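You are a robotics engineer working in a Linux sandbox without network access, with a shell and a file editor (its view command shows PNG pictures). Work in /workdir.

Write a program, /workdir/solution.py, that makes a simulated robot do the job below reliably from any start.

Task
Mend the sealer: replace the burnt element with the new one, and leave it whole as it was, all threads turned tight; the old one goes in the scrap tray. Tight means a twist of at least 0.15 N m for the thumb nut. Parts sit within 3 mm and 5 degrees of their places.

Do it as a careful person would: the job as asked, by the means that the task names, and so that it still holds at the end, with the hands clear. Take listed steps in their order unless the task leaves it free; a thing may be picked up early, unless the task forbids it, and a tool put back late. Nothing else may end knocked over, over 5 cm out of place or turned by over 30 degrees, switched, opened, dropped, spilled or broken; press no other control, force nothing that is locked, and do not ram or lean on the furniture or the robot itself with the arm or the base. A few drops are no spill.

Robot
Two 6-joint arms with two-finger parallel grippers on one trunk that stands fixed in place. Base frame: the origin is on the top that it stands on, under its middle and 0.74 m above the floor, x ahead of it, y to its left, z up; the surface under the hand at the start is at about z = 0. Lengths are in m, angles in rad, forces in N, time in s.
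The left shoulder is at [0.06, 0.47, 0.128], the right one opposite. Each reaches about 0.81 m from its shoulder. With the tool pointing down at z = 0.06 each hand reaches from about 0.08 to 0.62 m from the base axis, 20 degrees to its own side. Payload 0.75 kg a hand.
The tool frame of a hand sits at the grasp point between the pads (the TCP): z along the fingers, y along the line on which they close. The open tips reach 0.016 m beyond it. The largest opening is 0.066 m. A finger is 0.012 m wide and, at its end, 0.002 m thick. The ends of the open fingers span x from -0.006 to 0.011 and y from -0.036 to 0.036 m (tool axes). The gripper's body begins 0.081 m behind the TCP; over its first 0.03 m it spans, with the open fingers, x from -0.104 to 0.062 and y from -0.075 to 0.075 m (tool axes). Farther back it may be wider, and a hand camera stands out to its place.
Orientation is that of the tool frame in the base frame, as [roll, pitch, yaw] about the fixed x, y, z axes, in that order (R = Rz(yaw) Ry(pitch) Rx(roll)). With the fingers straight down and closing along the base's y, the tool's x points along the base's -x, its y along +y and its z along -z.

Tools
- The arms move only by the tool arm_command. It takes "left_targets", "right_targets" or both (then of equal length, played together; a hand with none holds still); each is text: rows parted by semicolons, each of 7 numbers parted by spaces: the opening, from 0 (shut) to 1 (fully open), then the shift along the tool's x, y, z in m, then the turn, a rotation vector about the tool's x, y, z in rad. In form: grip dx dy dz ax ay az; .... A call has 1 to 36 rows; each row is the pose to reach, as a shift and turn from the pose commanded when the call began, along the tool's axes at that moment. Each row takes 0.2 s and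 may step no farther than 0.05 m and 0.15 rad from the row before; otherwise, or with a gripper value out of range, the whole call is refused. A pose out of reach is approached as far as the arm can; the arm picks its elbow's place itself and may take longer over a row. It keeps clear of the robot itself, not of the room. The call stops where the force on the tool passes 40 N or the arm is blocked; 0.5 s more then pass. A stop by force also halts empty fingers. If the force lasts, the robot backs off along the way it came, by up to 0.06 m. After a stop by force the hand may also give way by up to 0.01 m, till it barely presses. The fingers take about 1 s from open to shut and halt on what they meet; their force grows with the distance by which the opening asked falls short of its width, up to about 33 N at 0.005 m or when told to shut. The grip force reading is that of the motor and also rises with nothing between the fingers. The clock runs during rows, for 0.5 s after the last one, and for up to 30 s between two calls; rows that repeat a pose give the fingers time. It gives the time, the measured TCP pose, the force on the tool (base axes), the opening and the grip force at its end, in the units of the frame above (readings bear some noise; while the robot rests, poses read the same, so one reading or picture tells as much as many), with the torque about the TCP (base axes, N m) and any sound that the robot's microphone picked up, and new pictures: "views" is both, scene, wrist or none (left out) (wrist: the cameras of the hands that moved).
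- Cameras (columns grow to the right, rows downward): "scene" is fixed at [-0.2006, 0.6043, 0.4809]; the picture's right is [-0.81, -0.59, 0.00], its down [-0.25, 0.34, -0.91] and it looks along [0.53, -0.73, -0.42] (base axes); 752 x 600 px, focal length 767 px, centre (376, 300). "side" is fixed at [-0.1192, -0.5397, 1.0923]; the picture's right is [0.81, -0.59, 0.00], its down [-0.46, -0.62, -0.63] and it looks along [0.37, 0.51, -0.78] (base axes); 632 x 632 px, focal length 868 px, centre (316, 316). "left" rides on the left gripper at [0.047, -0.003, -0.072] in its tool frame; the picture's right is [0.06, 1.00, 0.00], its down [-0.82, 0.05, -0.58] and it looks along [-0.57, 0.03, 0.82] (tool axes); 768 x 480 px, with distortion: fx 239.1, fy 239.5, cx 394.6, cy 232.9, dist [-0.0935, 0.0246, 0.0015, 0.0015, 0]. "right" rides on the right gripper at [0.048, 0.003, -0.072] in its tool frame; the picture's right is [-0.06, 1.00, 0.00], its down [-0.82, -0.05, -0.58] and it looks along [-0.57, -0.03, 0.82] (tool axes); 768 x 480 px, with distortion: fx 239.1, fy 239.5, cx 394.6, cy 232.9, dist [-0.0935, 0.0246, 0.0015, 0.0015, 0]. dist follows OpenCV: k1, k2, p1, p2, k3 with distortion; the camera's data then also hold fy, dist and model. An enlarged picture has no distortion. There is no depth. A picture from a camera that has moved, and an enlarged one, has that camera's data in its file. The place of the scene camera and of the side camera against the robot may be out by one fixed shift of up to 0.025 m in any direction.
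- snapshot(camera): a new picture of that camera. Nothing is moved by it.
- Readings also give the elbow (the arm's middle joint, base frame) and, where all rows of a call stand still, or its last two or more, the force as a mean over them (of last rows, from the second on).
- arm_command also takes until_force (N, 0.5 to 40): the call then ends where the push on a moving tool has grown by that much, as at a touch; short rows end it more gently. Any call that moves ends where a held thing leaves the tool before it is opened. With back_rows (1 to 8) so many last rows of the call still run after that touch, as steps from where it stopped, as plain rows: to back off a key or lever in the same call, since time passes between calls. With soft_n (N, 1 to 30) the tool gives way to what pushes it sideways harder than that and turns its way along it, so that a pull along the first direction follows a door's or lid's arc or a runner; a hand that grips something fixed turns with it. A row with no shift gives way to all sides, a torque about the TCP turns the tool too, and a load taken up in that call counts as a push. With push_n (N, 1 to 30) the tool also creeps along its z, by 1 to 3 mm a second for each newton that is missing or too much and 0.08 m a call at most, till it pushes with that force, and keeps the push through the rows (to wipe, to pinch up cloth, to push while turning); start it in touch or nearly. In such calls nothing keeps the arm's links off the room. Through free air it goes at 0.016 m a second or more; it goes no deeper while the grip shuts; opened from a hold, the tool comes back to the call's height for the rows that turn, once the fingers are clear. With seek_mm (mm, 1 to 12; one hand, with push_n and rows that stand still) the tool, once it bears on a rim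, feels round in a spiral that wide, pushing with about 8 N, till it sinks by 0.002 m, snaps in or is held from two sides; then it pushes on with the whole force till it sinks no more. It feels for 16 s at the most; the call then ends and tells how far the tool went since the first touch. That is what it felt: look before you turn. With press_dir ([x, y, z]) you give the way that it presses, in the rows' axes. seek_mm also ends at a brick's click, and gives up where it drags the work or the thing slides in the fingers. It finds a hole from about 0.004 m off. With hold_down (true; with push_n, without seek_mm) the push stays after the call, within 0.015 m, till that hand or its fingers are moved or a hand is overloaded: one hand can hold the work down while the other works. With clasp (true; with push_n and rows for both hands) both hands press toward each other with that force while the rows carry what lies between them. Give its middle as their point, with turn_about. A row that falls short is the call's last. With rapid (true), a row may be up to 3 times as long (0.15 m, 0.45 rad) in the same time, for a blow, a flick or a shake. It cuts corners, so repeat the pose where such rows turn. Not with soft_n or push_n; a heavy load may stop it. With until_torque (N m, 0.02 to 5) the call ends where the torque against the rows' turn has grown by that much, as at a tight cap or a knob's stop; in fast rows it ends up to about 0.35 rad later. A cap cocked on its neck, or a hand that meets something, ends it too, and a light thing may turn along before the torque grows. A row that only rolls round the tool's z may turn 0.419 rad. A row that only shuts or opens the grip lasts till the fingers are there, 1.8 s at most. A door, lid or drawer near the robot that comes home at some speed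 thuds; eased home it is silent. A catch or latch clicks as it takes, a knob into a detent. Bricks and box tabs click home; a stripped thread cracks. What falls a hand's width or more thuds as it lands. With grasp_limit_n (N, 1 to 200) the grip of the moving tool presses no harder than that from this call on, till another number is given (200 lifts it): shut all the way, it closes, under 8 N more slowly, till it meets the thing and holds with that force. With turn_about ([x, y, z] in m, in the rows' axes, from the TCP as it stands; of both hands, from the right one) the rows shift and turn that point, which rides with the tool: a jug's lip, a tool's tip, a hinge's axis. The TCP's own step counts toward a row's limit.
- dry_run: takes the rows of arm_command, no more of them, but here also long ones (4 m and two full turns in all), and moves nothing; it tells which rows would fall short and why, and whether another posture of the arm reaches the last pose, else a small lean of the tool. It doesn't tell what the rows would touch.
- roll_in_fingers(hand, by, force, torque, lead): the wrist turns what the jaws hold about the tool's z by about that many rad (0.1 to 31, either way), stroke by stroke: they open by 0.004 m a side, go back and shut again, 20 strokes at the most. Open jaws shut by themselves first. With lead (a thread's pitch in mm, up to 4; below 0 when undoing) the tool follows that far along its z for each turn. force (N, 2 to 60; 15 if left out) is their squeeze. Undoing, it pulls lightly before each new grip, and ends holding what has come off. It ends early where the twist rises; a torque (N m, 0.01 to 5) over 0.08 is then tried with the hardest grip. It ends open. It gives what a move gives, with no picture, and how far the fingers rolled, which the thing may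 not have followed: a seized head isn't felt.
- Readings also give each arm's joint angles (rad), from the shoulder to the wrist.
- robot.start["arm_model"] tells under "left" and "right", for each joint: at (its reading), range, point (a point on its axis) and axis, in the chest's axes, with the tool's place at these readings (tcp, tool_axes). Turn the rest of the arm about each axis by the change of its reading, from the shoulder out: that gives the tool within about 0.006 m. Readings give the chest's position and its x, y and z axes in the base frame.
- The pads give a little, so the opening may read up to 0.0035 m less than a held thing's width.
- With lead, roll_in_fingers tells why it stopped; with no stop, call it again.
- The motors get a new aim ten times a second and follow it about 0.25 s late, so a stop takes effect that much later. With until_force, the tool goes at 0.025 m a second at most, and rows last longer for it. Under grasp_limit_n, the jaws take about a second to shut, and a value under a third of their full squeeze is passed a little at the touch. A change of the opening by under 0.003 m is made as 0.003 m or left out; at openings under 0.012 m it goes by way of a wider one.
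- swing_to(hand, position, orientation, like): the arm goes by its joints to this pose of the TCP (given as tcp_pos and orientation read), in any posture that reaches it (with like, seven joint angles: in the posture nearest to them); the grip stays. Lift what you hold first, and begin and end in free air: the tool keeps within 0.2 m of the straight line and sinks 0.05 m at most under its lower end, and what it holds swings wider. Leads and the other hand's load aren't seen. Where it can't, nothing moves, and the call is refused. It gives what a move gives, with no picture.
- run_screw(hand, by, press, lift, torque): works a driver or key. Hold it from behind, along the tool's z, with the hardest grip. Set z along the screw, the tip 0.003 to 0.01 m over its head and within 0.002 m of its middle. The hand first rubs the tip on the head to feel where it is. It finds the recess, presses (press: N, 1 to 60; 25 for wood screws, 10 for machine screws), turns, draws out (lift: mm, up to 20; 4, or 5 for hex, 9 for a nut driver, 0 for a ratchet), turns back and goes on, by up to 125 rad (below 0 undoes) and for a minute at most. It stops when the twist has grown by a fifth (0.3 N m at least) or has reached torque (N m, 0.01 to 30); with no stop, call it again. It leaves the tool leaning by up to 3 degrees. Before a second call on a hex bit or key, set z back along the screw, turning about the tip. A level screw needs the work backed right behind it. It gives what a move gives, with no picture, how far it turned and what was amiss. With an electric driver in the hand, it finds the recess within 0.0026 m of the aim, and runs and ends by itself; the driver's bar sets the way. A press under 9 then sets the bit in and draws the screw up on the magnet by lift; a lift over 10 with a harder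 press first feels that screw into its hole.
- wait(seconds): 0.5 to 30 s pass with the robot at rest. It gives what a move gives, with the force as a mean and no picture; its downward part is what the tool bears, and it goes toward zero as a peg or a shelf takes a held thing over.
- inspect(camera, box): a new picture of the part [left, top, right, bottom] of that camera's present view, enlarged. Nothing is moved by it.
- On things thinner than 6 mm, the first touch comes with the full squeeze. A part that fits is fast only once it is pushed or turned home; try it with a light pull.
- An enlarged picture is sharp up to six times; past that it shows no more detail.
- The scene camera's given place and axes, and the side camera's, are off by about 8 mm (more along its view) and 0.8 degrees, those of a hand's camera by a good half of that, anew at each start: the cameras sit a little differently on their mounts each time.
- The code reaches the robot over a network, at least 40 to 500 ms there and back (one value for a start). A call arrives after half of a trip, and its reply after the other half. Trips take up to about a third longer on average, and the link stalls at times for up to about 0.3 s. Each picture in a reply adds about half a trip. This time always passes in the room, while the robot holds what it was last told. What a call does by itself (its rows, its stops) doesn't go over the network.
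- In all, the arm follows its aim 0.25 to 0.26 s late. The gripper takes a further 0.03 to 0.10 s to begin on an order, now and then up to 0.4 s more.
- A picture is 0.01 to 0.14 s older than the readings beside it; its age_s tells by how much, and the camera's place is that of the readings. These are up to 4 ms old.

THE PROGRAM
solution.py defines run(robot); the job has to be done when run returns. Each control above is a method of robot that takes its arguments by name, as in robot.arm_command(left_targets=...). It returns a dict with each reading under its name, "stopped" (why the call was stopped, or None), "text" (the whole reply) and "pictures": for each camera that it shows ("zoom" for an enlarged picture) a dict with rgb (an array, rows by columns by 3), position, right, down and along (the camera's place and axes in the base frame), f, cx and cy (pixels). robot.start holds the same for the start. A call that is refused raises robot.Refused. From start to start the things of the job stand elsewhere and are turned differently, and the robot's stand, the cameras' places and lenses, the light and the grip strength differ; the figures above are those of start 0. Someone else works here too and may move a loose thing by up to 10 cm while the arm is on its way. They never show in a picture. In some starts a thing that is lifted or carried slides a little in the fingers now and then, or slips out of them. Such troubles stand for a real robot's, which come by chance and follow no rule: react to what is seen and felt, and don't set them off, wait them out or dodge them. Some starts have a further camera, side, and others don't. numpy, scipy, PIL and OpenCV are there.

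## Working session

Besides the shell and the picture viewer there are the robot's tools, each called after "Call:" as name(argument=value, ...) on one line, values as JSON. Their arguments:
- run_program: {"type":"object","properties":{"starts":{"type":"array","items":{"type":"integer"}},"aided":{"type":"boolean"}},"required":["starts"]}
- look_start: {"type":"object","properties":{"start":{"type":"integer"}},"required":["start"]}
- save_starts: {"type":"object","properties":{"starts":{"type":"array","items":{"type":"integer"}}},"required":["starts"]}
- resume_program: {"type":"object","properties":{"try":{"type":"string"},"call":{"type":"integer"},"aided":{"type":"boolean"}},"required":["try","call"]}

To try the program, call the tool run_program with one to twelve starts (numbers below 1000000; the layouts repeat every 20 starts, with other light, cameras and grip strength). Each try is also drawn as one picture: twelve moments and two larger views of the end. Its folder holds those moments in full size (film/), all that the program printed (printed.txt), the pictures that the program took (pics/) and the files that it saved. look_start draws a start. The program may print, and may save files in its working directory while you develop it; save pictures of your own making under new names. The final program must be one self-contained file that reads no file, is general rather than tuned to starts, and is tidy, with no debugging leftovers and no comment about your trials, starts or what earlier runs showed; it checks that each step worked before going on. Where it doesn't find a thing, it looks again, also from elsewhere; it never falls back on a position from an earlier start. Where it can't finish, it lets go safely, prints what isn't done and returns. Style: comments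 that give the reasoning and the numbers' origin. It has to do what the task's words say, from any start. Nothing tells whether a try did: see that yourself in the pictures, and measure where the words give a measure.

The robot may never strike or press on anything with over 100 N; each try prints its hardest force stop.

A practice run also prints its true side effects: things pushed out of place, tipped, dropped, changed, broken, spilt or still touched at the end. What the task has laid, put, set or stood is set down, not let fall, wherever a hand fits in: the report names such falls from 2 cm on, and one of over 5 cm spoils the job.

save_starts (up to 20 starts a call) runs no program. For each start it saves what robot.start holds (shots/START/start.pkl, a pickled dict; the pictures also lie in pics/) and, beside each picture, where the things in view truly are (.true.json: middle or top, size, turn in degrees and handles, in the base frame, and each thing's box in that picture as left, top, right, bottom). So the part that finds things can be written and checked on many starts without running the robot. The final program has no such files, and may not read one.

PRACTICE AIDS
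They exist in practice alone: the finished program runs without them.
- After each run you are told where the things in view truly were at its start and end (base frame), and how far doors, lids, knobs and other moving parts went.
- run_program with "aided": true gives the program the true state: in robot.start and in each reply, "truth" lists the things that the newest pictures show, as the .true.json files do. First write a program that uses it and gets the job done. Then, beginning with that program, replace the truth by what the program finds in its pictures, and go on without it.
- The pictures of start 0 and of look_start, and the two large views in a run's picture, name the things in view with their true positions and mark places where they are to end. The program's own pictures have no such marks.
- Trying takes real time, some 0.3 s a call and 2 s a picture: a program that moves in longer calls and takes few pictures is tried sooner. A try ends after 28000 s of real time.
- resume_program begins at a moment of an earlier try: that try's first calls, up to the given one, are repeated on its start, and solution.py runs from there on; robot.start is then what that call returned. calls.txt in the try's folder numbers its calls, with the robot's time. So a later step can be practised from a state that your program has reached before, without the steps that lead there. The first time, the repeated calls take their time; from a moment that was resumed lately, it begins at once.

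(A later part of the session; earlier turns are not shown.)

```bash
cd /workdir && sed -n 1,430p src/e_job.py
```

```text
# ---------------------------------------------------------------------------------------------
# The things
# ---------------------------------------------------------------------------------------------

LEANS = -35 * DEG, 45 * DEG  # at which the gripper's housing, and its camera, still clear the table by 2 cm

# How far a part may be from where it was last seen: flat on a known level, flat at any height, anyhow,
# anyhow on the table, and on its thread.
FLAT = spread_of([5 * MM, 5 * MM, 0.7 * MM], np.array([0.3, 0.3, 5]) * DEG)
LEVEL = FLAT + spread_of(8 * MM * Z, 0)
ASKEW = spread_of(5 * MM, 7 * DEG)
ON_TABLE = spread_of([5 * MM, 5 * MM, 1 * MM], 7 * DEG)
ON_THREAD = spread_of([0.2 * MM, 0.2 * MM, 8 * MM], np.array([0.5, 0.5, 12]) * DEG)


class Part:
    """A thing that lies somewhere in the sealer's frame, or rides in a hand."""

    swing, blur = 90 * DEG, 2.5 * MM  # through what turn, and how finely, it is searched for
    end, lean = 1, 0.0  # how it is to be taken
    toppled = False  # whether it was not upright when it was last taken

    def __init__(self, name, edges, boxes, placed, levels=(), seen=True):
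        """`levels` are the heights that its top may have when it lies flat."""
        self.name, self.edges, self.boxes, self.levels = name, edges, boxes, levels
        self.hand, self.held, self.first_held, self.lying = None, None, None, placed
        self.level = placed[2, 3]  # the height of its top where what it lies on fixes that; None if it lies askew
        self.seen, self.seated = seen, False
        self.tried = []  # the grasps that have failed since it was last held

    @property
    def pose(self):
        return self.lying if self.hand is None else self.hand.tool @ self.held

    @pose.setter
    def pose(self, placed):
        if self.hand is None:
            self.lying = placed
        else:
            self.held = inv(self.hand.tool) @ placed

    @property
    def place(self):
        return self.pose[:3, 3]

    def lowest(self, placed):
        return min(apply(placed, corners_of(low_and_high))[:, 2].min() for low_and_high in self.boxes)

    def shape(self, placed):
        """The edges to know it by, when it has about this pose."""
        return self.edges

    def expected(self):
        """Where it should be, and the spread of that."""
        if self.hand:
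            return self.hand.tool @ self.first_held, self.loose
        if self.level is not None:
            return levelled(self.pose, self.level), FLAT
        if self.lowest(self.pose) > 8 * MM:
            return self.pose, ASKEW
        to_own_axes = np.kron(np.eye(2), self.pose[:3, :3].T)
        return raised(self.pose, -self.lowest(self.pose)), to_own_axes @ ON_TABLE @ to_own_axes.T

    def guesses(self, placed):
        """Where a fit should begin. Long edges say nothing of a slide along them, or a rocking in the fingers."""
        pivot = pose(-self.end * self.offset * Y)
        rocked = [pivot @ pose(axes=rot(angle * DEG * X)) @ inv(pivot) for angle in (-3.5, 3.5) if self.hand]
        return [placed @ change for change in [pose(slide * MM * Y) for slide in (0, -4, 4, -9, 9)] + rocked]

    def upright_at(self, placed):
        """The level pose nearest to one."""
        return levelled(placed, placed[2, 3])

    def sightings(self, view, around, radius, swing, hidden):
        """Level poses near one at which a picture shows something like it."""
        edges = self.edges(apply(inv(around), view.camera[:3, 3]))
        return search(view, edges, around, radius, swing, self.blur, hidden)

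    def falls(self, placed):
        """How it may lie after a fall, if it was sighted at this level pose."""
        return [placed]

    def looks_upright(self, eye):
        """Whether, seen from this point in its frame, it looks the same as from over its top."""
        return False

    def grasp_options(self):
        """Each way to take it: its end, the tool's lean, and how awkward that is."""
        return [(1, 0.0, 0)]

    def hold(self):
        """The tool's pose on the part. The fingers close across it, off its middle and toward one `end`,
        so that the camera looks down the hole there."""
        return downward([0, -self.end * self.offset, TIP - self.bite], self.end * 90 * DEG)

    def grasp(self, hand):
        """The tool's pose for taking it. A leaning tool rolls the part square to its pads as they shut."""
        middle = pose(self.boxes[0][0, 2] / 2 * Z)
        return self.pose @ middle @ pose(axes=rot(-self.lean * Y)) @ inv(middle) @ self.hold()

    def gripped(self):
        return self.hand is not None and self.hand.opening == 0 and abs(self.hand.gap - self.width) < 4 * MM

    def taken_by(self, hand):
        self.held = self.first_held = inv(self.hold())
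        self.hand, self.seated, self.tried = hand, False, []

    def left_at(self, level, seated=False):
        self.lying, self.hand, self.level, self.seated = self.pose, None, level, seated
        self.end, self.lean = type(self).end, 0.0

    def tool_for(self, placed):
        """The tool's pose that brings the held part to a pose."""
        return placed @ inv(self.held)

    def error(self):
        """How far its holes are from their places at the worst, sideways and upward."""
        apart = apply(self.pose, self.holes) - apply(self.seat, self.holes)
        return np.linalg.norm(apart[:, :2], axis=1).max(), apart[:, 2].max()

    def in_place(self):
        sideways, upward = self.error()
        return sideways < 3 * MM and upward < 2.5 * MM and tilt_of(self.pose) < 5 * DEG


# Of each kind of part: `bite` is how far the fingertips reach below its top; that is as far as there is room, since
# things may slide in the fingers. It meets its pins or studs at `entry` above its seat, and then goes down by `drop`.
# `tolerance` is for its shift and turn on the way there, and is less than half of the play. `loose` is how far it may
# sit from its usual place in the fingers.

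class Tray(Part):
    blur, offset = 5 * MM, 0.0

    def in_place(self):
        return False


class Element(Part):
    width, opening, bite, offset = 14 * MM, 30 * MM, 7.5 * MM, 40 * MM
    seat, holes = flat([0, 0, 73 * MM]), ELEMENT_HOLES
    entry = drop = PIN_TOP - 64 * MM
    aside = flat([24 * MM, 0, 67 * MM])
    loose = spread_of([0.7 * MM, 5 * MM, 3 * MM], np.array([4, 0.7, 0.8]) * DEG)
    tolerance = [0.7 * MM, 0.7 * MM, 2 * MM, 1.2 * DEG, 2 * DEG, 0.45 * DEG]

    def grasp_options(self):
        """Stretched over the sealer, the right elbow comes down by the lever. The other end of the element,
        or a lean of the tool toward the robot, keeps it clear."""
        return [(end, lean * DEG, abs(lean) / 5) for end in (1, -1) for lean in range(-5, 21, 5)]


class Cover(Part):
    swing = 180 * DEG
    width, opening, bite, offset = 25 * MM, 40 * MM, 13 * MM, 20 * MM
    seat, holes = flat([0, 0, 77 * MM]), COVER_HOLES
    entry = drop = STUD_TOP - 58 * MM
    aside = flat([-0.135, 0, 19 * MM])
    loose = spread_of([0.7 * MM, 5 * MM, 3 * MM], np.array([4, 2, 0.8]) * DEG)
    tolerance = [0.8 * MM, 0.8 * MM, 2 * MM, 1.2 * DEG, 1.5 * DEG, 0.6 * DEG]


class Nut(Part):
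    swing, blur, width, end, offset = 0.0, 5 * MM, 25 * MM, 0, 0.0
    holes = np.zeros((1, 3))
    entry, drop = STUD_TOP - 61 * MM, 4.5 * MM  # the thread begins 4.5 mm below the stud's tip
    tolerance = [0.55 * MM, 0.55 * MM, 2 * MM, 1.5 * DEG, 1.5 * DEG, 20 * DEG]

    def __init__(self, name, stud, aside):
        self.seat, self.aside, self.tight = flat(stud + 79 * MM * Z), flat([*aside, 18 * MM]), True
        super().__init__(name, nut_edges, [NUT * [0.95, 0.95, 1]], self.seat, np.array([18, 79, 88]) * MM)

    def at_stud(self):
        return np.linalg.norm(self.place - self.seat[:3, 3]) < 15 * MM

    @property
    def opening(self):
        """At its stud, a finger opened any wider would not pass between it and the cover's channel."""
        return 31 * MM if self.at_stud() else 42 * MM

    @property
    def bite(self):
        """At its stud, the fingers thicken into the channel if their tips go lower than 71 mm."""
        return np.clip(self.place[2] - 71 * MM, 8 * MM, 13 * MM) if self.at_stud() else 13 * MM

    @property
    def loose(self):
        return ASKEW if self.toppled else spread_of([3 * MM, 0.7 * MM, 4 * MM], np.array([1.5, 1.5, 8]) * DEG)

    def lowest(self, placed):
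        rims = [radius * ring(24) + height * Z for radius, *heights in (KNOB, COLLAR) for height in heights]
        return apply(placed, np.concatenate(rims))[:, 2].min()

    def shape(self, placed):
        toppled = self.toppled if self.hand else tilt_of(placed) > 12 * DEG
        return nut_outline if toppled else nut_edges

    def expected(self):
        if self.seated:
            return flat([*self.seat[:2, 3], self.place[2]], yaw_of(self.pose)), ON_THREAD
        return super().expected()

    def guesses(self, placed):
        turns = (0, 10, -10) if self.shape(placed) is nut_edges else (0,)
        return [placed @ flat([0, 0, 0], turn * DEG) for turn in turns]

    def upright_at(self, placed):
        return flat(apply(placed, KNOB_MIDDLE) - KNOB_MIDDLE)

    def sightings(self, view, around, radius, swing, hidden):
        """However it lies, it shows as a brass spot round the middle of its knob."""
        spot = Edges()
        spot.circle((0, 0, 0), 12 * MM, brass, 24)
        places = search(view, spot, flat(apply(around, KNOB_MIDDLE)), radius, 0, self.blur, hidden)
        return [placed @ pose(-KNOB_MIDDLE) for placed in places[:2]]

    def falls(self, placed):
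        """On the rims of collar and knob, on its side, against something, or upside down."""
        turns = [tilt * DEG * axis for tilt, count in ((47, 12), (90, 12), (135, 8), (180, 1)) for axis in ring(count)]
        return [placed @ pose(KNOB_MIDDLE, rot(turn)) @ pose(-KNOB_MIDDLE) for turn in turns]

    def looks_upright(self, eye):
        return unit(eye)[2] < -np.cos(18 * DEG)

    def grasp_options(self):
        """`end` counts twelfths of a turn. A toppled nut is best taken so that the tool can lean far to right it."""
        tilt = tilt_of(self.pose)
        ends = {0: 0, 6: 4} if 12 * DEG < tilt < 165 * DEG else {end: abs(end) / 2 for end in range(-5, 7)}
        leans = {LEANS[0]: 0, 0.0: 8} if tilt > 65 * DEG else {0.0: 0}
        return [(end, lean, ends[end] + leans[lean]) for end in ends for lean in leans
                if lean == 0 or end == 0 or tilt > 165 * DEG]

    def hold(self):
        """On two of its flats."""
        return downward([0, 0, TIP - self.bite], 15 * DEG)

    def grasp(self, hand):
        tilt, yaw = tilt_of(self.pose), hand.facing + self.end * 30 * DEG
        if tilt < 12 * DEG:
            return downward(self.place + (TIP - self.bite) * Z, yaw + wrapped(yaw_of(self.pose) + 15 * DEG, 30 * DEG))
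        if tilt < 165 * DEG:
            yaw = np.arctan2(self.pose[1, 2], self.pose[0, 2]) + self.end * 30 * DEG
        # The knob's middle comes between the pads, 7 mm from their tips if these stay 3 mm above the ground.
        tool = downward(apply(self.pose, KNOB_MIDDLE), yaw, self.lean) @ pose([-2 * MM, 0, 7 * MM - TIP])
        return raised(tool, max(0, self.lowest(self.pose) + 3 * MM - apply(tool, TIP_CORNERS)[:, 2].min()))

    def taken_by(self, hand):
        self.toppled, held = tilt_of(self.pose) > 12 * DEG, inv(hand.tool) @ self.pose
        super().taken_by(hand)
        if self.toppled:
            self.held = self.first_held = held

    def tool_for(self, placed):
        """An upright nut may be turned any way; the hand keeps its camera toward its shoulder."""
        turn = 0 if self.toppled else self.hand.facing + np.pi - yaw_of(placed @ inv(self.held))
        return placed @ flat([0, 0, 0], turn) @ inv(self.held)

    def in_place(self):
        """It is on its stud, whether on the thread or not."""
        sideways, upward = self.error()
        return sideways < 3 * MM and upward < 9 * MM and tilt_of(self.pose) < 12 * DEG


# ---------------------------------------------------------------------------------------------
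# The job
# ---------------------------------------------------------------------------------------------

ROUGHLY = [1.2 * MM, 1.2 * MM, 2.2 * MM, 2 * DEG, 2 * DEG, 2 * DEG]  # tolerance of a grasp
TRAVEL = 135 * MM  # height of the grasp point at which fingers and load clear the nuts by 2 cm
STROKE = 2.75      # the wrist rolls from -3.05 to 3.05 rad; the rest is kept for finding the nut's flats
TIGHT = 0.25       # N m: the 0.15 asked for, and three times the scatter of the reading


class Job:
    def __init__(self, robot):
        self.robot = robot
        self.left, self.right, self.working = Hand(robot, 'left'), Hand(robot, 'right'), None
        self.sealer = Part('sealer', sealer_edges, [BODY], np.eye(4))
        self.hinge = [Part('posts', None, [POSTS], np.eye(4)), Part('lever', None, [LEVER], LEVER_OPEN)]
        self.cover = Cover('cover', cover_edges, [CHANNEL, FLANGE], Cover.seat, np.array([19, 77]) * MM)
        self.nuts = [Nut('thumb nut at the hinge', STUDS[0], (-0.118, -0.14)),
                     Nut('thumb nut at the front', STUDS[1], (-0.168, -0.14))]
        self.burnt = Element('burnt element', burnt_element_edges, [ELEMENT], Element.seat, np.array([13, 70]) * MM)
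        # Until they have been seen, these two poses only say on which side of the sealer the search begins.
        self.fresh = Element('new element', new_element_edges, [ELEMENT], flat([0.13, 0, 0]), np.array([25, 9, 70]) * MM, False)
        self.tray = Tray('scrap tray', tray_edges, TRAY_WALLS, flat([0, 0.24, 0], 90 * DEG), [25 * MM], False)
        self.loose = [self.cover, self.burnt, self.fresh, self.tray, *self.nuts]
        self.things = [self.sealer, *self.hinge, *self.loose]
        for part in (self.cover, self.burnt, *self.nuts):
            part.seated = True

    # -- seeing --

    def hidden(self, points, eye, itself=None):
        """Which points other things hide from the eye."""
        hidden = np.zeros(len(points), bool)
        for part in self.things:
            if part is not itself and part.seen:
                to_part = inv(part.pose)
                for low, high in part.boxes:
                    hidden |= behind(apply(to_part, points), apply(to_part, eye), low - MM * (X + Y), high + MM * (X + Y))
        return hidden

    def in_sight(self, part, placed, whole=None):
        """The part's shape, at about this pose, less the edges that are hidden."""
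        def shape(eye):
            edges = (whole or part.shape(placed))(eye)
            return edges.keep(~self.hidden(apply(placed, edges.points), apply(placed, eye), part))
        return shape

    def landmarks(self, eye, with_cover=True):
        """What a hand steers by: the sealer with its tight nuts, and the cover while that sits on it."""
        edges = self.in_sight(self.sealer, np.eye(4))(eye)
        fixed = [(nut, nut.seat, round_nut_edges) for nut in self.nuts if nut.tight]
        if with_cover and self.cover.seated:
            fixed.append((self.cover, self.cover.pose, cover_edges))
        for part, placed, shape in fixed:
            edges.include(self.in_sight(part, placed, shape)(apply(inv(placed), eye)), placed)
        return edges

    def look(self, hand, with_cover=True):
        """Take a picture and steer by the sealer in it. The view is `steady` if the sealer was found there."""
        def fit_sealer():
            spread = hand.doubt_about(np.eye(4))
            reach = np.clip(3 * np.sqrt(np.trace(spread[:3, :3])) * 239 / view.camera[2, 3], 6, 30)
            return Fit([view], partial(self.landmarks, with_cover=with_cover), np.eye(4), spread, reach)

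        view = hand.view()
        fit, doubt = fit_sealer(), hand.doubt.copy()
        if fit.share < 0.85 and fit.visible > 50:
            hand.jolted(8 * MM)  # perhaps the sealer has been moved
            other = fit_sealer()
            if other.share > 0.85 and other.count > 1.15 * fit.count:
                note('  SEALER MOVED %.2f %d' % (fit.share, fit.count))  # DEV
                fit = other
            else:
                hand.doubt = doubt
        view.steady = fit.share > 0.6 and fit.count > (12 if fit.share > 0.9 else 25)
        old = hand.place  # DEV
        shown('look', view, hand, fit)  # DEV
        if view.steady:
            hand.learn(view, fit)
        note('look', len(LOG) - 1, hand.side[0], '%.2f %d' % (fit.share, fit.count), 'moved', mm(hand.place - old), tl(hand.tool), 'gap %.1f' % (hand.gap * 1e3), sealer_truth(self.robot))  # DEV
        return view

    def fit_part(self, hand, part, view, expected, spread, reach=8, shape=None):
        """The best fit of a part that should be near a pose; a held one is sought where it was last."""
        placed = part.pose if part.hand else expected
        if not part.hand:
            spread = spread + hand.doubt_about(expected)
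        shape = self.in_sight(part, placed, shape)
        fit = best_of(Fit([view], shape, expected, spread, reach, guess) for guess in part.guesses(placed))
        for twin in self.loose:
            if type(twin) is type(part) and twin is not part and twin.seen and np.linalg.norm(twin.place - fit.pose[:3, 3]) < 12 * MM:
                fit.share = fit.merit = 0
        return fit

    def seek(self, hand, part, view, around, radius, swing, reach):
        """The best fit of a loose part within a radius of a level pose. It is taken to lie flat on that level,
        unless that fits poorly and a fall explains the picture better. The fit's `level` is None then."""
        def best(poses, spread, shape=None):
            return best_of(self.fit_part(hand, part, view, placed, spread, reach, shape) for placed in poses)

        places = part.sightings(view, around, radius, swing, lambda points: self.hidden(points, view.camera[:3, 3], part))
        fit = best(places, FLAT)
        fit.level = around[2, 3]
        if fit.share < 0.85:
            other = best(places, LEVEL)
            if other.share < 0.85:
                fallen = best([fall for placed in places for fall in part.falls(placed)], ASKEW)
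                note('    flat %.2f %d level %.2f %d fallen %.2f %d' % (fit.share, fit.count, other.share, other.count, fallen.share, fallen.count))  # DEV
                if not part.looks_upright(apply(inv(fallen.pose), view.camera[:3, 3])) and \
                        fallen.merit > 1.15 * best(places, LEVEL, part.shape(fallen.pose)).merit:
                    other = fallen
            if other.merit > 1.15 * fit.merit:
                fit, other.level = other, None
        return fit

    def measure(self, hand, part, view):
        """See exactly where a part is that is about where it should be."""
        expected, spread = part.expected()
        fit = self.fit_part(hand, part, view, expected, spread)
        fit.level = part.level
        if fit.share < 0.8:
            if part.hand or part.seated:
                hand.jolted(3 * MM * part.seated)
                other = self.fit_part(hand, part, view, expected, spread, 20)
                other.level = part.level
            else:
                other = self.seek(hand, part, view, part.upright_at(expected), 25 * MM, part.swing / 6, 8)
            fit = best_of([fit, other])
        good = fit.share > (0.55 if fit.level is None else 0.62) and fit.count > 25
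        shown(part.name, view, None, fit)  # DEV
        old = part.pose  # DEV
        if good:
            part.pose, part.level, part.seen = fit.pose if part.hand else hand.learn(view, fit), fit.level, True
        note('  measure' if good else '  MISS', part.name, '%.2f %d' % (fit.share, fit.count), ps(part.pose if good else fit.pose), 'ASKEW' * (fit.level is None), 'moved', mm(fit.pose[:3, 3] - old[:3, 3]), 'held ' + ps(inv(part.first_held) @ part.held) if part.hand else '', truth_of(self.robot, part))  # DEV
        return good

    def check(self, hand, *parts):
        """Look, and see that the parts are about where they were. A held part that the lamp's glare hides
        is taken to sit as before, as long as the fingers stand at its width."""
        view = self.look(hand)
        for part in parts:
            if not (view.steady if part is self.sealer else self.measure(hand, part, view) or part.gripped()):
                part.seen = part is self.sealer
                raise Setback(f'the {part.name} is not where it was')

    def find_sealer(self, views, expected, radius):
        """The sealer's level pose in the frame of the views' cameras, or None."""
        top = Edges()
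        top.rectangle(*BODY, 0, blue)
        fits = [Fit([view], self.landmarks, raised(placed, -50 * MM), spread_of([0.02, 0.02, 0.01], [0.015, 0.015, 0.1]), 16)
                for view in views
                for placed in search(view, top, raised(expected, 50 * MM), radius, 40 * DEG, 7 * MM)]
        best = best_of(fits)
        note('sealer', '%.2f %d' % (best.share, best.count), ps(best.pose))  # DEV
        return levelled(best.pose, 0) if best.share > 0.65 and best.merit > 55 else None

    def vantages(self, hand):
        """Places to look from that keep clear of the sealer's lever, each with the spot that it sees best."""
        y = -0.04 if hand is self.right else 0.1
        places = [((-0.01, y), downward([-0.02, y, 0.185])),
                  ((-0.13, y), downward([-0.125, y, 0.175])),
                  ((-0.15, y - 0.06), downward([-0.16, y - 0.06, 0.15], hand.facing)),
                  ((0.14, y), downward([0.03, y, 0.15], 0, 30 * DEG)),
                  ((0.15, y - 0.06), downward([0.08, y + 0.04, 0.15], -60 * DEG)),
                  ((0.15, y + 0.12), downward([0.04, y + 0.04, 0.15], 45 * DEG, 20 * DEG))]
        if hand is self.right:
            places += [((-0.16, -0.22), downward([-0.17, -0.22, 0.15], hand.facing)),
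```

```bash
cd /workdir && sed -n 431,864p src/e_job.py
```

```text
                       ((-0.13, 0.12), downward([-0.14, 0.08, 0.175]))]
        else:
            places += [((0, 0.22), downward([0.02, 0.22, 0.18], -90 * DEG)),
                       ((0, 0.33), downward([0.02, 0.33, 0.18], -90 * DEG))]
        return [(np.array(spot), hand.within_reach(goal)) for spot, goal in places]

    def survey(self, hand):
        """Bring a hand over the sealer and find out where it is."""
        for _, goal in self.vantages(hand)[:4]:
            self.travel(hand, goal, FULL_GAP if hand.opening > 0 else None)
            hand.anchor()
            found = self.find_sealer([hand.view()], np.eye(4), 0.14)
            if found is not None:
                hand.rebase(found)
                if self.look(hand).steady:
                    return
        raise Setback('the sealer cannot be seen')

    def find(self, part, hand):
        """If a part has been lost from sight, look for it from one place after another, the nearest first."""
        if part.seen:
            return
        self.use(hand)
        for spot, goal in sorted(self.vantages(hand), key=lambda place: np.linalg.norm(place[0] - part.place[:2])):
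            self.travel(hand, goal, FULL_GAP if hand.opening > 0 else None)
            view = self.look(hand)
            fits = []
            for level in part.levels:
                around = flat([*spot, level], 90 * DEG if part is self.tray else 0)
                fits.append(self.seek(hand, part, view, around, 0.18, part.swing, 5))
                note('  find', part.name, mm(level), '%.2f %d' % (fits[-1].share, fits[-1].count), ps(fits[-1].pose), 'ASKEW' * (fits[-1].level is None), truth_of(self.robot, part))  # DEV
                if fits[-1].share > 0.85 and fits[-1].count > 0.7 * len(part.edges(Z).points):
                    break
            fit = best_of(fits)
            shown(part.name, view, None, fit)  # DEV
            if fit.share > 0.7 and fit.count > 0.45 * len(part.edges(Z).points):
                part.pose, part.level, part.seen = hand.learn(view, fit), fit.level, True
                part.seated = part.in_place()
                return
        raise Setback(f'the {part.name} cannot be found')

    # -- handling --

    def travel(self, hand, goal, opening=None):
        """Up, across and down to a pose."""
        height = max(TRAVEL, min(hand.place[2], goal[2, 3]))
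        way = [raised(t, height - t[2, 3]) for t in (hand.tool, goal) if t[2, 3] < height - 5 * MM] + [goal]
        hand.move(*[hand.within_reach(t) for t in way], opening=opening)

    def park(self, hand):
        self.travel(hand, downward([-0.14, -0.16, 0.19], 90 * DEG) if hand is self.right else downward([-0.1, 0.32, 0.22]))

    def use(self, hand):
        """One hand works at a time, and the other waits out of its way."""
        if hand is not self.working:
            self.park(self.working)
            self.working = hand
            self.survey(hand)
        return hand

    def room(self, hand, tool, part):
        """How far the arm keeps from the edges of all other things when it takes a part with this pose of the tool;
        little or less if it can hardly reach it."""
        q = hand.joints_for(tool)
        if q is None:
            return -1
        edges = np.concatenate([apply(other.pose, wire_frame(low_and_high)) for other in self.things
                                if other.seen and other is not part for low_and_high in other.boxes])
        play = min(q[ELBOW] - 0.35, hand.chain.range[ROLL, 1] - abs(q[ROLL]) - 0.05)  # 0.2 rad of it count as 16 mm
        return min([0.08 * play] + [distance(solid, edges) for solid in hand.solids(q, part.opening)])

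    def choose_grasp(self, part, hands):
        """Of the grasps with room enough, the plainest. Gives the hand for it, and the room."""
        def merit(option):
            hand, (part.end, part.lean, awkward) = option
            room = min(self.room(hand, raised(part.grasp(hand), height), part) for height in (0, 45 * MM))
            awkward += (part.end * hand.facing < 0) + (hand is not self.working) + 3 * part.tried.count((part.end, part.lean))
            return min(room, 15 * MM) - awkward * MM, room

        choice = max(itertools.product(hands, part.grasp_options()), key=merit)
        note('grasp', choice[0].side, choice[1], mm(merit(choice)))  # DEV
        return choice[0], merit(choice)[1]

    def draw_clear(self, hand, part):
        """The fingers are too thick to close on a long part that lies by the sealer's side. Turned across it and
        leaning until their edge is plumb, they are slim enough to press on its top and draw it away."""
        yaw = wrapped(yaw_of(part.pose), np.pi)
        across = rot(yaw * Z) @ X
        side = np.sign(across @ (part.place - BODY.mean(0)))

        def pressing(height):
            return downward(part.place + height * Z, yaw, (-12 if side > 0 else 20) * DEG) @ pose(-TIP_CORNERS[:2].mean(0))

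        self.travel(hand, pressing(60 * MM), 15 * MM)
        self.check(hand, part)
        hand.move(pressing(10 * MM), step=10 * MM)
        self.check(hand, part)
        hand.move(pressing(-5 * MM), *[pose(side * 45 * MM * across) @ pressing(height) for height in (-5 * MM, 15 * MM)], step=4 * MM)
        part.seen = False

    def let_go(self, hand, part, level):
        hand.grip(part.opening)
        part.left_at(level, part.seated)
        hand.jolted()
        hand.sink(-part.bite - 8 * MM, 4 * MM)

    def close_on(self, hand, part):
        """Bring the open fingers round a part, looking at it all the way, and shut them. If it has been moved
        meanwhile, or lies otherwise than it seemed, this is broken off, and False is given."""
        def as_planned():
            self.check(hand, part)
            change = abs(twist(planned, part.grasp(hand)))
            return change[:3].max() < 12 * MM and change[3:].max() < 35 * DEG

        planned, hover = part.grasp(hand), part.bite + 9 * MM
        self.travel(hand, raised(planned, 45 * MM), part.opening)
        if not as_planned():
            return False
        hand.move(hand.tool_at(hand.over(part.grasp(hand), hover)), step=10 * MM)
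        if not as_planned():
            return False
        hand.settle(hand.over(part.grasp(hand), hover), ROUGHLY)
        hand.sink(hand.place[2] - part.grasp(hand)[2, 3], 3 * MM)
        # From this near, fingers and glare may hide the part; then the last sight of it stands.
        if self.measure(hand, part, self.look(hand)) and np.linalg.norm((part.grasp(hand) - planned)[:3, 3]) > 15 * MM:
            return False
        hand.settle(hand.must_reach(part.grasp(hand)), ROUGHLY)
        note('  grasp off by', ps(inv(part.grasp(hand)) @ hand.tool))  # DEV
        hand.grip(0)
        hand.jolted()
        note('  gap', mm(hand.gap))  # DEV
        if abs(hand.gap - part.width) > 4 * MM:
            raise Setback(f'the fingers missed the {part.name}')
        return True

    def lift(self, hand, part, height):
        part.taken_by(hand)
        hand.sink(-height)
        hand.move(raised(hand.tool, 15 * MM), step=8 * MM)
        self.check(hand, part)

    def take(self, part, *hands):
        """Have a part upright in one of the hands, wherever and however it lies now."""
        for _ in range(12):
            if part.hand is not None and not part.toppled:
                return part.hand
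            if part.hand is not None:
                self.tip_up(part.hand, part)
            self.find(part, hands[0])
            hand, room = self.choose_grasp(part, hands)
            if room < 1 * MM and part.offset and part.lowest(part.pose) < 8 * MM:
                self.draw_clear(self.use(hand), part)
            elif room < -8 * MM:  # the arm's solids are drawn that much too large
                raise Setback(f'no hand has room to take the {part.name}')
            else:
                part.tried.append((part.end, part.lean))
                if self.close_on(self.use(hand), part):
                    self.lift(hand, part, part.entry + 3 * MM)
                else:
                    part.tried.pop()
        raise Setback(f'the {part.name} does not come upright into the hand')

    def tip_up(self, hand, nut):
        """Set a toppled nut down on the free table, with the tool leaning so as to right it. It then drops into the
        nearest pose in which it can rest; from over 120 degrees that would be upside down again."""
        spots = [downward([-0.14, -0.01, 0], hand.facing, lean) @ nut.held for lean in (0, *np.linspace(*LEANS, 17))]
        spot = min(spots, key=lambda spot: min(tilt_of(spot), 120 * DEG))
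        self.set_down(hand, nut, raised(spot, -nut.lowest(spot)))

    def set_down(self, hand, part, spot, *beside):
        """Lay a held part at a spot. If it goes in the tray, the spot is given in the tray's frame."""
        def goal():
            return levelled(beside[0].pose, 0) @ spot if beside else spot

        self.travel(hand, raised(part.tool_for(goal()), TRAVEL - 25 * MM))
        self.check(hand, part, *beside)
        hand.move(raised(part.tool_for(goal()), 30 * MM))
        self.check(hand, part)
        hand.move(hand.tool_at(hand.over(part.tool_for(goal()), 9 * MM)), step=7 * MM)
        hand.sink(part.lowest(part.pose) - part.lowest(spot) + 0.5 * MM)
        note('  set down', ps(inv(goal()) @ part.pose), hand.force)  # DEV
        self.let_go(hand, part, None if part.toppled else spot[2, 3])
        hand.move(raised(hand.tool, 70 * MM))
        if part.toppled:
            part.seen = False
        else:
            self.check(hand, *beside, part)

    def place_cover(self, hand):
        """The cover shifts by a millimetre in its holes. To serve as a landmark, it is measured afresh against the others."""
        hand.jolted(3 * MM)
        view = self.look(hand, with_cover=False)
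        if view.steady:
            self.measure(hand, self.cover, view)

    def mount(self, hand, part):
        """Lower a held part over its pins or studs. If it fails twice, the aim is tried a little to each side."""
        for nudge in (0 * X, 0 * X, Y, -Y, X, -X):
            entry = pose(nudge * MM) @ raised(part.seat, part.entry)
            above = raised(part.tool_for(entry), 42 * MM)
            if part is self.cover:  # from right above, it hides most of the sealer
                self.travel(hand, pose(-65 * MM * X) @ above)
                self.look(hand)
            self.travel(hand, above)
            if part is self.nuts[1]:
                self.place_cover(hand)
            elif part is not self.cover:
                hand.jolted(3 * MM)
            self.check(hand, self.sealer, part)
            hand.move(hand.tool_at(hand.over(part.tool_for(entry), 8 * MM)), step=8 * MM)
            for _ in range(6):
                self.check(hand, self.sealer, part)
                before = hand.q
                hand.settle(hand.over(part.tool_for(entry), 6 * MM), part.tolerance, part.held[:3, 3])
                if hand.q is before:
                    break
            gap = part.place[2] - entry[2, 3]
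            note('  aim', ps(inv(entry) @ hand.tool_at(hand.sunk(hand.q, gap)) @ part.held), 'hover', mm(gap))  # DEV
            hand.sink(gap + part.drop + 2 * MM, 1.5 * MM)
            hand.jolted()
            self.check(hand, part)
            left = part.error()[1] - (part.entry - part.drop)
            note('  mounted' if left < 0.55 * part.drop else '  NOT MOUNTED', mm(left), hand.force)  # DEV
            if left < min(0.55 * part.drop, 4 * MM):
                return
            hand.sink(-part.drop - 4 * MM)
        raise Setback(f'the {part.name} does not go on')

    def put_on(self, part, *hands):
        """Put the element or the cover in its place, and see that it sits there once it is let go."""
        self.find(part, hands[0])
        if not part.seated:
            hand = self.take(part, *hands)
            self.mount(hand, part)
            self.let_go(hand, part, part.seat[2, 3])
        self.check(self.working, part)
        note('  seated', mm(part.error()))  # DEV
        part.seated = part.in_place()
        if not part.seated:
            raise Setback(f'the {part.name} does not sit in its place')

    # -- turning nuts --

    def close_on_seated(self, hand, nut):
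        nut.end, nut.lean = 0, 0.0
        if not self.close_on(hand, nut):
            raise Setback(f'the {nut.name} sits otherwise than it seemed')
        nut.tight = False

    def regrip(self, hand, nut, angle):
        """Open, roll the wrist back to about a joint angle, see where the nut has got to, and take it by its flats."""
        hand.grip(nut.opening)
        hand.roll(angle)
        hand.jolted()
        if not self.measure(hand, nut, hand.view(nut.place, 140)):
            hand.roll(angle / 2)  # the lamp's glare may be off the nut from another side
            self.check(hand, nut)
        wanted = hand.must_reach(nut.grasp(hand))
        wanted[ROLL] = angle + wrapped(wanted[ROLL] - angle, 30 * DEG)
        hand.roll(wanted[ROLL])
        hand.settle(wanted, ROUGHLY)
        hand.grip(0)
        note('  nut in tool', mm(apply(inv(hand.tool), nut.place)), 'gap', mm(hand.gap))  # DEV
        if abs(hand.gap - nut.width) > 4 * MM:
            raise Setback(f'the fingers missed the {nut.name}')

    def comes_off(self, hand, nut):
        """End a stroke in a light pull, 4 mm of the arm's spring. The thread lets the hand rise by 1 mm at most.
        A nut that follows farther is in the hand; otherwise the hand comes down again."""
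        hand.roll(1.3 - STROKE)
        before, height = hand.q, hand.place[2]
        hand.roll(-STROKE, -1, -4 * MM, 0.14)
        note('  pull: rose', mm(hand.place - hand.tool_at(before)[:3, 3]), hand.force)  # DEV
        if hand.place[2] > height + 1.2 * MM:
            hand.sink(-4 * MM)
            nut.taken_by(hand)
            self.check(hand, nut)
            if nut.error()[1] > 8.5 * MM:
                return True
            nut.left_at(nut.place[2], seated=True)
        hand.follow([np.r_[before[:ROLL], hand.q[ROLL]]])
        return False

    def unscrew(self, hand, nut):
        """A stroke raises the nut by 0.9 mm, until it runs off its thread 6.3 mm above its seat.
        Let go there it might topple, so each of the last strokes tries whether it is free."""
        for _ in range(14):
            note('heights', mm(nut.error()[1]))  # DEV
            if nut.error()[1] < 5.4 * MM:
                hand.roll(-STROKE)
            elif self.comes_off(hand, nut):
                return self.lift(hand, nut, 5 * MM)
            self.regrip(hand, nut, STROKE)
        raise Setback(f'the {nut.name} does not come off')

    def screw_down(self, hand, nut):
        """Whole strokes, and short steps over the last 2.6 mm: the twist rises by 0.1 N m in 0.1 rad once the nut is
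        home, and at about 0.55 N m the pads ride over its corners."""
        idle = np.median(hand.idle_twists)
        for _ in range(14):
            if nut.error()[1] > 2.6 * MM:
                hand.roll(STROKE, 1, 1 * MM)
                note('  stroke twist %.2f idle %.2f' % (hand.twist, idle))  # DEV
            else:
                twists = []  # DEV
                while hand.q[ROLL] < STROKE:
                    hand.roll(hand.q[ROLL] + (0.1 if hand.twist - idle > 0.07 else 0.25), 0.5)
                    twists.append(hand.twist)  # DEV
                    if hand.twist - idle > TIGHT:
                        note('twists', np.round(twists, 2))  # DEV
                        nut.tight = True
                        return self.let_go(hand, nut, nut.place[2])
            self.regrip(hand, nut, -STROKE)
        raise Setback(f'the {nut.name} does not get tight')

    # -- the steps: each can be begun again from wherever a setback has left things --

    def find_the_sealer(self):
        pictures = self.robot.start['pictures']
        for _ in range(3):
            found = self.find_sealer([View(picture) for picture in pictures.values()], flat([0.3, 0, 0]), 0.2)
            if found is not None:
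                for hand in (self.left, self.right):
                    hand.rebase(found)
                self.working = self.left
                return
            for hand in (self.left, self.right):
                hand.move(downward([0.16, hand.place[1], max(hand.place[2], 0.2) + 0.02]))
            pictures = {camera: self.robot.snapshot(camera=camera)['pictures'][camera] for camera in pictures}
        raise Setback('the sealer cannot be seen')

    def get_ready(self):
        """The black fingers show best against the bare table."""
        for hand, y in ((self.left, 0.25), (self.right, -0.05)):
            hand.anchor()
            for x, yaw in ((-0.14, 0), (-0.17, 0), (-0.14, hand.facing)):
                self.travel(hand, downward([x, y, 0.2], yaw), FULL_GAP)
                if hand.find_fingers():
                    break
            else:
                raise Setback(f'the {hand.side} camera does not show its fingertips')
        self.check(self.use(self.right), self.sealer, self.cover)

    def take_nut_off(self, nut):
        hand = self.use(self.right)
        self.find(nut, hand)
        if nut.seated:
            self.close_on_seated(hand, nut)
            self.unscrew(hand, nut)
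        self.set_down(self.take(nut, hand), nut, nut.aside)

    def take_cover_off(self):
        self.set_down(self.take(self.cover, self.right), self.cover, self.cover.aside)

    def scrap_element(self):
        def in_tray():
            corners = apply(inv(self.tray.pose) @ self.burnt.pose, corners_of(ELEMENT))
            return self.burnt.hand is None and (abs(corners[:, :2]) < TRAY[1, :2]).all() and (corners[:, 2] < 0).all()

        for part in (self.tray, self.burnt):
            self.find(part, self.left)
        if not in_tray():
            hand = self.take(self.burnt, self.left)
            self.set_down(hand, self.burnt, flat([0, 0, TRAY_FLOOR - ELEMENT[0, 2]]), self.tray)
        if not in_tray():
            raise Setback('the burnt element is not in the tray')

    def put_nut_on(self, nut):
        hand = self.use(self.right)
        self.find(nut, hand)
        if not nut.seated:
            nut.tight = False
            self.mount(self.take(nut, hand), nut)
            off_axis = np.linalg.norm(apply(nut.held, [0 * Z, NUT[0] * Z])[:, :2], axis=1).max()
            nut.left_at(nut.place[2], seated=True)
            if off_axis > 3 * MM:  # it has slid in the fingers, and the wrist would crank it round the stud
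                self.regrip(hand, nut, hand.q[ROLL])
        elif not nut.tight:
            self.close_on_seated(hand, nut)
        if not nut.tight:
            self.screw_down(hand, nut)
        self.travel(hand, self.vantages(hand)[0][1], FULL_GAP)
        self.place_cover(hand)
        self.check(hand, nut)
        note('  tight at', mm(nut.error()))  # DEV
        if nut.error()[1] > 2 * MM:
            nut.tight = False
            raise Setback(f'the {nut.name} is not down on the cover')

    def steps(self):
        return [('find the sealer', self.find_the_sealer),
                ('get the hands ready', self.get_ready),
                *[(f'take off the {nut.name}', partial(self.take_nut_off, nut)) for nut in self.nuts],
                ('take off the cover', self.take_cover_off),
                ('put the burnt element in the scrap tray', self.scrap_element),
                ('put in the new element', partial(self.put_on, self.fresh, self.right, self.left)),
                ('put the cover back', partial(self.put_on, self.cover, self.right)),
                *[(f'screw the {nut.name} back on', partial(self.put_nut_on, nut)) for nut in self.nuts[::-1]],
                ('take the hands clear', lambda: self.park(self.working))]

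    # -- when something has gone wrong --

    def load(self):
        """The part that the working hand still holds. One that has slipped out has to be looked for."""
        for part in self.loose:
            if part.hand is not None:
                if part.gripped():
                    return part
                part.left_at(None)
                part.seen = False
        return None

    def recover(self):
        """Come clear of whatever the hand is at, and find the sealer again."""
        hand = self.working
        if hand is not None:
            hand.take(self.robot.wait(seconds=1))
            hand.bias[:] = 0  # it may have been learnt while the hand bore on something
            if self.load() is None and hand.opening == 0:
                hand.grip(min(hand.gap + 7 * MM, 31 * MM))
            if hand.place[2] < TRAVEL:
                hand.sink(-15 * MM)
            self.survey(hand)

    def give_up(self):
        """Lay down what is held, and take the hand clear."""
        if self.working is not None:
            for step in (self.recover,
                         lambda: self.load() and self.set_down(self.working, self.load(), self.load().aside),
                         lambda: self.park(self.working)):
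                try:
                    step()
                except (Setback, self.robot.Refused) as trouble:
                    print(f'While stopping: {trouble}.')
```

```bash
cd /workdir && cat src/f_run.py src/dev.py; cat x6.py res.sh n.sh; cat ed.py
```

```text
ATTEMPTS = 8  # of each step


def run(robot):
    job = Job(robot)
    steps = job.steps()
    for number, (what, step) in enumerate(steps):
        for attempt in range(ATTEMPTS):
            try:
                if attempt:
                    job.recover()
                step()
                break
            except (Setback, robot.Refused) as trouble:
                print(f'Could not {what}: {trouble}.')
        else:
            job.give_up()
            print('Not done:', '; '.join(what for what, _ in steps[number:]) + '.')
            return
    print('The sealer is mended.')
import pickle
np.set_printoptions(precision=4,suppress=True,linewidth=170)
LOG=[]; MOVES=[]; SETTLES=[]
def keep(name,pic,d,**kw): LOG.append((name,pic,dict({k:v for k,v in d.items() if k not in ('pictures','text')},**kw)))
def dump(): [e[2].pop('hold',0) for e in LOG]; pickle.dump(LOG,open('log.pkl','wb')); pickle.dump((MOVES,SETTLES),open('moves.pkl','wb'))
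def mm(v): return '['+' '.join('%.1f'%x for x in np.ravel(v)*1e3)+']'
def dg(v): return '['+' '.join('%.1f'%x for x in np.degrees(np.ravel(v)))+']'
def ps(t): return mm(t[:3,3])+dg(rotvec(t[:3,:3]))
def tl(t): return mm(t[:3,3])+dg(t[:2,2])
def overlay(fit,view,im=None,scale=1):
    if im is None: im=cv2.resize(view.rgb[:,:,::-1].astype(np.uint8),None,fx=scale,fy=scale,interpolation=cv2.INTER_CUBIC)
    sightings,error,limit,seen=fit.dev; k=0
    for s in sightings:
        n=len(s[1])
        if s[0] is view and id(view) in seen:
            edges,ins,st=seen[id(view)]; inl=np.zeros(len(ins),bool); inl[np.where(st)[0]]=(abs(error)<limit)[k:k+n]
            for p,o,i in zip(view.pixels(apply(fit.pose,edges.points)),ins,inl):
                if o: cv2.circle(im,tuple(((p+.5)*scale*8-4).astype(int)),8,(0,255,0) if i else (0,0,255),-1,cv2.LINE_AA,3)
        k+=n
    return im
def residuals(fit):
    sightings,error,limit,seen=fit.dev; names=np.concatenate([seen[id(s[0])][0].names[seen[id(s[0])][2]] for s in sightings])
    return ' '.join('%s %.1f'%(k,np.median(error[names==k])) for k in sorted(set(names)))
class Counted:
    def __init__(s,r,n=0): s.r,s.n,s.start,s.Refused,s.truth=r,n,r.start,r.Refused,{t['name']:t for t in r.start.get('truth',[])}
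    def __getattr__(s,k):
        f=getattr(s.r,k)
        def g(**kw):
            s.n+=1; d=f(**kw)
            s.truth.update({t['name']:t for t in d.get('truth',[]) or []}); s.last=d
            if d.get('truth'): s.nuts=[t for t in d['truth'] if t['name']=='thumb nut']
            if 'sound' in d.get('text','') or 'heard' in d.get('text',''): note('SOUND',[l for l in d['text'].split('\n') if 'sound' in l or 'heard' in l])
            return d
        return g
def plain(o):
    if isinstance(o,Counted): return ('@robot',)
    if isinstance(o,(Fit,View)): return None
    if isinstance(o,dict): return {k:plain(v) for k,v in o.items()}
    if type(o) is list: return [plain(v) for v in o]
    if callable(o) and getattr(o,'__name__',None) in globals(): return ('@fn',o.__name__)
    if type(o).__module__==Counted.__module__ and hasattr(o,'__dict__') and not callable(o):
        if id(o) in SEEN: return ('@ref',id(o))
        SEEN.add(id(o)); return ('@obj',type(o).__name__,id(o),plain(o.__dict__))
    return o
def revive(o,robot,refs):
    if type(o) is tuple and o and type(o[0]) is str:
        if o[0]=='@robot': return robot
        if o[0]=='@fn': return globals()[o[1]]
        if o[0]=='@ref': return refs[o[1]]
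        if o[0]=='@obj':
            c=globals()[o[1]]; x=refs[o[2]]=c.__new__(c); x.__dict__.update(revive(o[3],robot,refs)); return x
    if isinstance(o,dict): return {k:revive(v,robot,refs) for k,v in o.items()}
    if type(o) is list: return [revive(v,robot,refs) for v in o]
    return o
SEEN=set()
def save(name,robot,things):
    SEEN.clear(); st=dict(robot.start); 
    pickle.dump((robot.n,st,plain(things)),open('ck_%s.pkl'%name,'wb')); note('CHECKPOINT',name,'call',robot.n)
def load(path,robot):
    n,st,things=pickle.load(open(path,'rb')); r=Counted(robot,n); r.start=st
    return r,revive(things,r,{})

NOTES=open('notes.txt','w')
def note(*a): print(*a,file=NOTES,flush=True)
detail=note
def shown(name,view,hand,fit):
    key=id(view)
    if not (LOG and LOG[-1][2].get('key')==key):
        LOG.append(('',view.picture,dict(key=key,camera=view.camera,dots=[],hold=view)))
        if len(LOG)>1: LOG[-2][2].pop('hold',None)
    d=LOG[-1][2]; LOG[-1]=((LOG[-1][0]+' '+name).strip(),LOG[-1][1],d)
    if hand: d.update(tool=hand.tool,gap=hand.gap,q=hand.q)
    sightings,error,limit,seen=fit.dev
    if id(view) in seen:
        edges,ins,st=seen[id(view)]
        if len(error)==st.sum():
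            inl=np.zeros(len(ins),bool); inl[np.where(st)[0]]=abs(error)<limit
            P=fit.pose
            d['dots'].append((view.pixels(apply(P,edges.points))[ins],inl[ins]))
def truth_of(robot,part):
    T=getattr(robot,'truth',{}); n={'cover':'element cover'}.get(part.name,part.name)
    if 'nut' in n: n='thumb nut'
    if n not in T or 'spare sealer' not in T: return ''
    s=T['spare sealer']; S=flat([*s['centre'][:2],0],(s['yaw']+90)*DEG)@pose([.006,.025,0]); t=T[n]
    if 'nut' in n and robot.__dict__.get('nuts'): t=min(robot.nuts,key=lambda t:np.linalg.norm(apply(inv(S),t['centre'])-part.place))
    return 'TRUE %s top %.0f yaw %.0f tilt %.0f'%(mm(apply(inv(S),t['centre'])[:2]),t['foot_top_z'][1]*1e3,t['yaw']-s['yaw'],t['tilt'])
def sealer_truth(robot):
    s=getattr(robot,'truth',{}).get('spare sealer')
    if not s: return ''
    k=(*s['centre'][:2],s['yaw'],s['tilt'])
    if robot.__dict__.get('was')==k: return ''
    robot.was=k; return 'SEALER AT %s'%str(k)
def watch(hand,route):
    pts=np.concatenate([apply(P,np.linspace([x,b[0,1],z],[x,b[1,1],z],30)) for P,b in ((LEVER_OPEN,LEVER),(np.eye(4),POSTS)) for x in b[:,0] for z in b[:,2]])
    if hand.side=='right' and abs(hand.from_base[0,3])>.05:
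        d=[(distance(s,pts),k,i) for i,q in enumerate(route) if i%2==0 or i==len(route)-1 for k,s in enumerate(hand.solids(q,hand.gap))]
        if min(d)[0]<.010: note('  CLOSE',mm(min(d)[0]),'solid',min(d)[1],'row',min(d)[2],'of',len(route),tl(hand.tool_at(route[min(d)[2]])))

FROM=None
LOST=None
LAST=99
def shim(job,robot):
    job.things=[job.sealer,*job.hinge,*job.loose]
    for p in job.things:
        p.__dict__.setdefault('tried',[])
        if type(p) is Nut: p.levels=np.array([18,79,88])*MM; p.__dict__.setdefault('tight',bool(p.seated and p.place[2]<.081))
        if 'shape' in p.__dict__: p.edges=p.__dict__.pop('shape'); p.first_held=None
    if LOST:
        h=job.working; h.take(robot.wait(seconds=.5)); h.commanded,h.anchored,h.opening=h.read,False,0
        p=eval(LOST); p.seen=p.seated=False; p.level=None; job.recover()
def run(robot):
    k=0
    if FROM: robot,(job,k)=load(FROM,robot); shim(job,robot)
    else: robot=Counted(robot); job=Job(robot)
    steps=job.steps()
    try:
        for i in range(k,min(LAST,len(steps))):
            what,step=steps[i]; note('=====',what,'pic',len(LOG))
            for attempt in range(8):
                try:
                    if attempt: job.recover()
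                    step(); break
                except (Setback,robot.Refused) as e:
                    print('SETBACK',what,':',str(e)[:90],'call',robot.n); note('SETBACK',e,'call',robot.n)
                    keep('scene',robot.snapshot(camera='scene')['pictures']['scene'],{})
            else:
                job.give_up(); print('NOT DONE',what); return
            save(str(i+1),robot,[job,i+1])
        print('DONE')
    finally: dump()
#!/bin/sh
# res.sh [ck [lost-expr]] : build solution.py for a resume
f=None; l=None; [ -n "$1" ] && f="'/workdir/runs/$1.pkl'"; [ -n "$2" ] && l="'$2'"
sed "s#^FROM=.*#FROM=$f#; s#^LOST=.*#LOST=$l#" ${3:-x6.py} > my/drv.py; sh build.sh my/drv.py
#!/bin/sh
# n.sh run [width] : the notes, short
grep -v "settle\|CLOSE\|^anchor" runs/$1*/notes.txt -h | sed 's/thumb nut at the /nut_/; s/  measure /  m /; s/ element/_el/; s/-0\.0\b/0/g; s/\b0\.0\b/0/g; s/\.0\b//g' | cut -c1-${2:-165}
def sub(p,a,b):
    p='/workdir/'+p; s=open(p).read(); assert s.count(a)==1,(p,a,s.count(a)); open(p,'w').write(s.replace(a,b))
```

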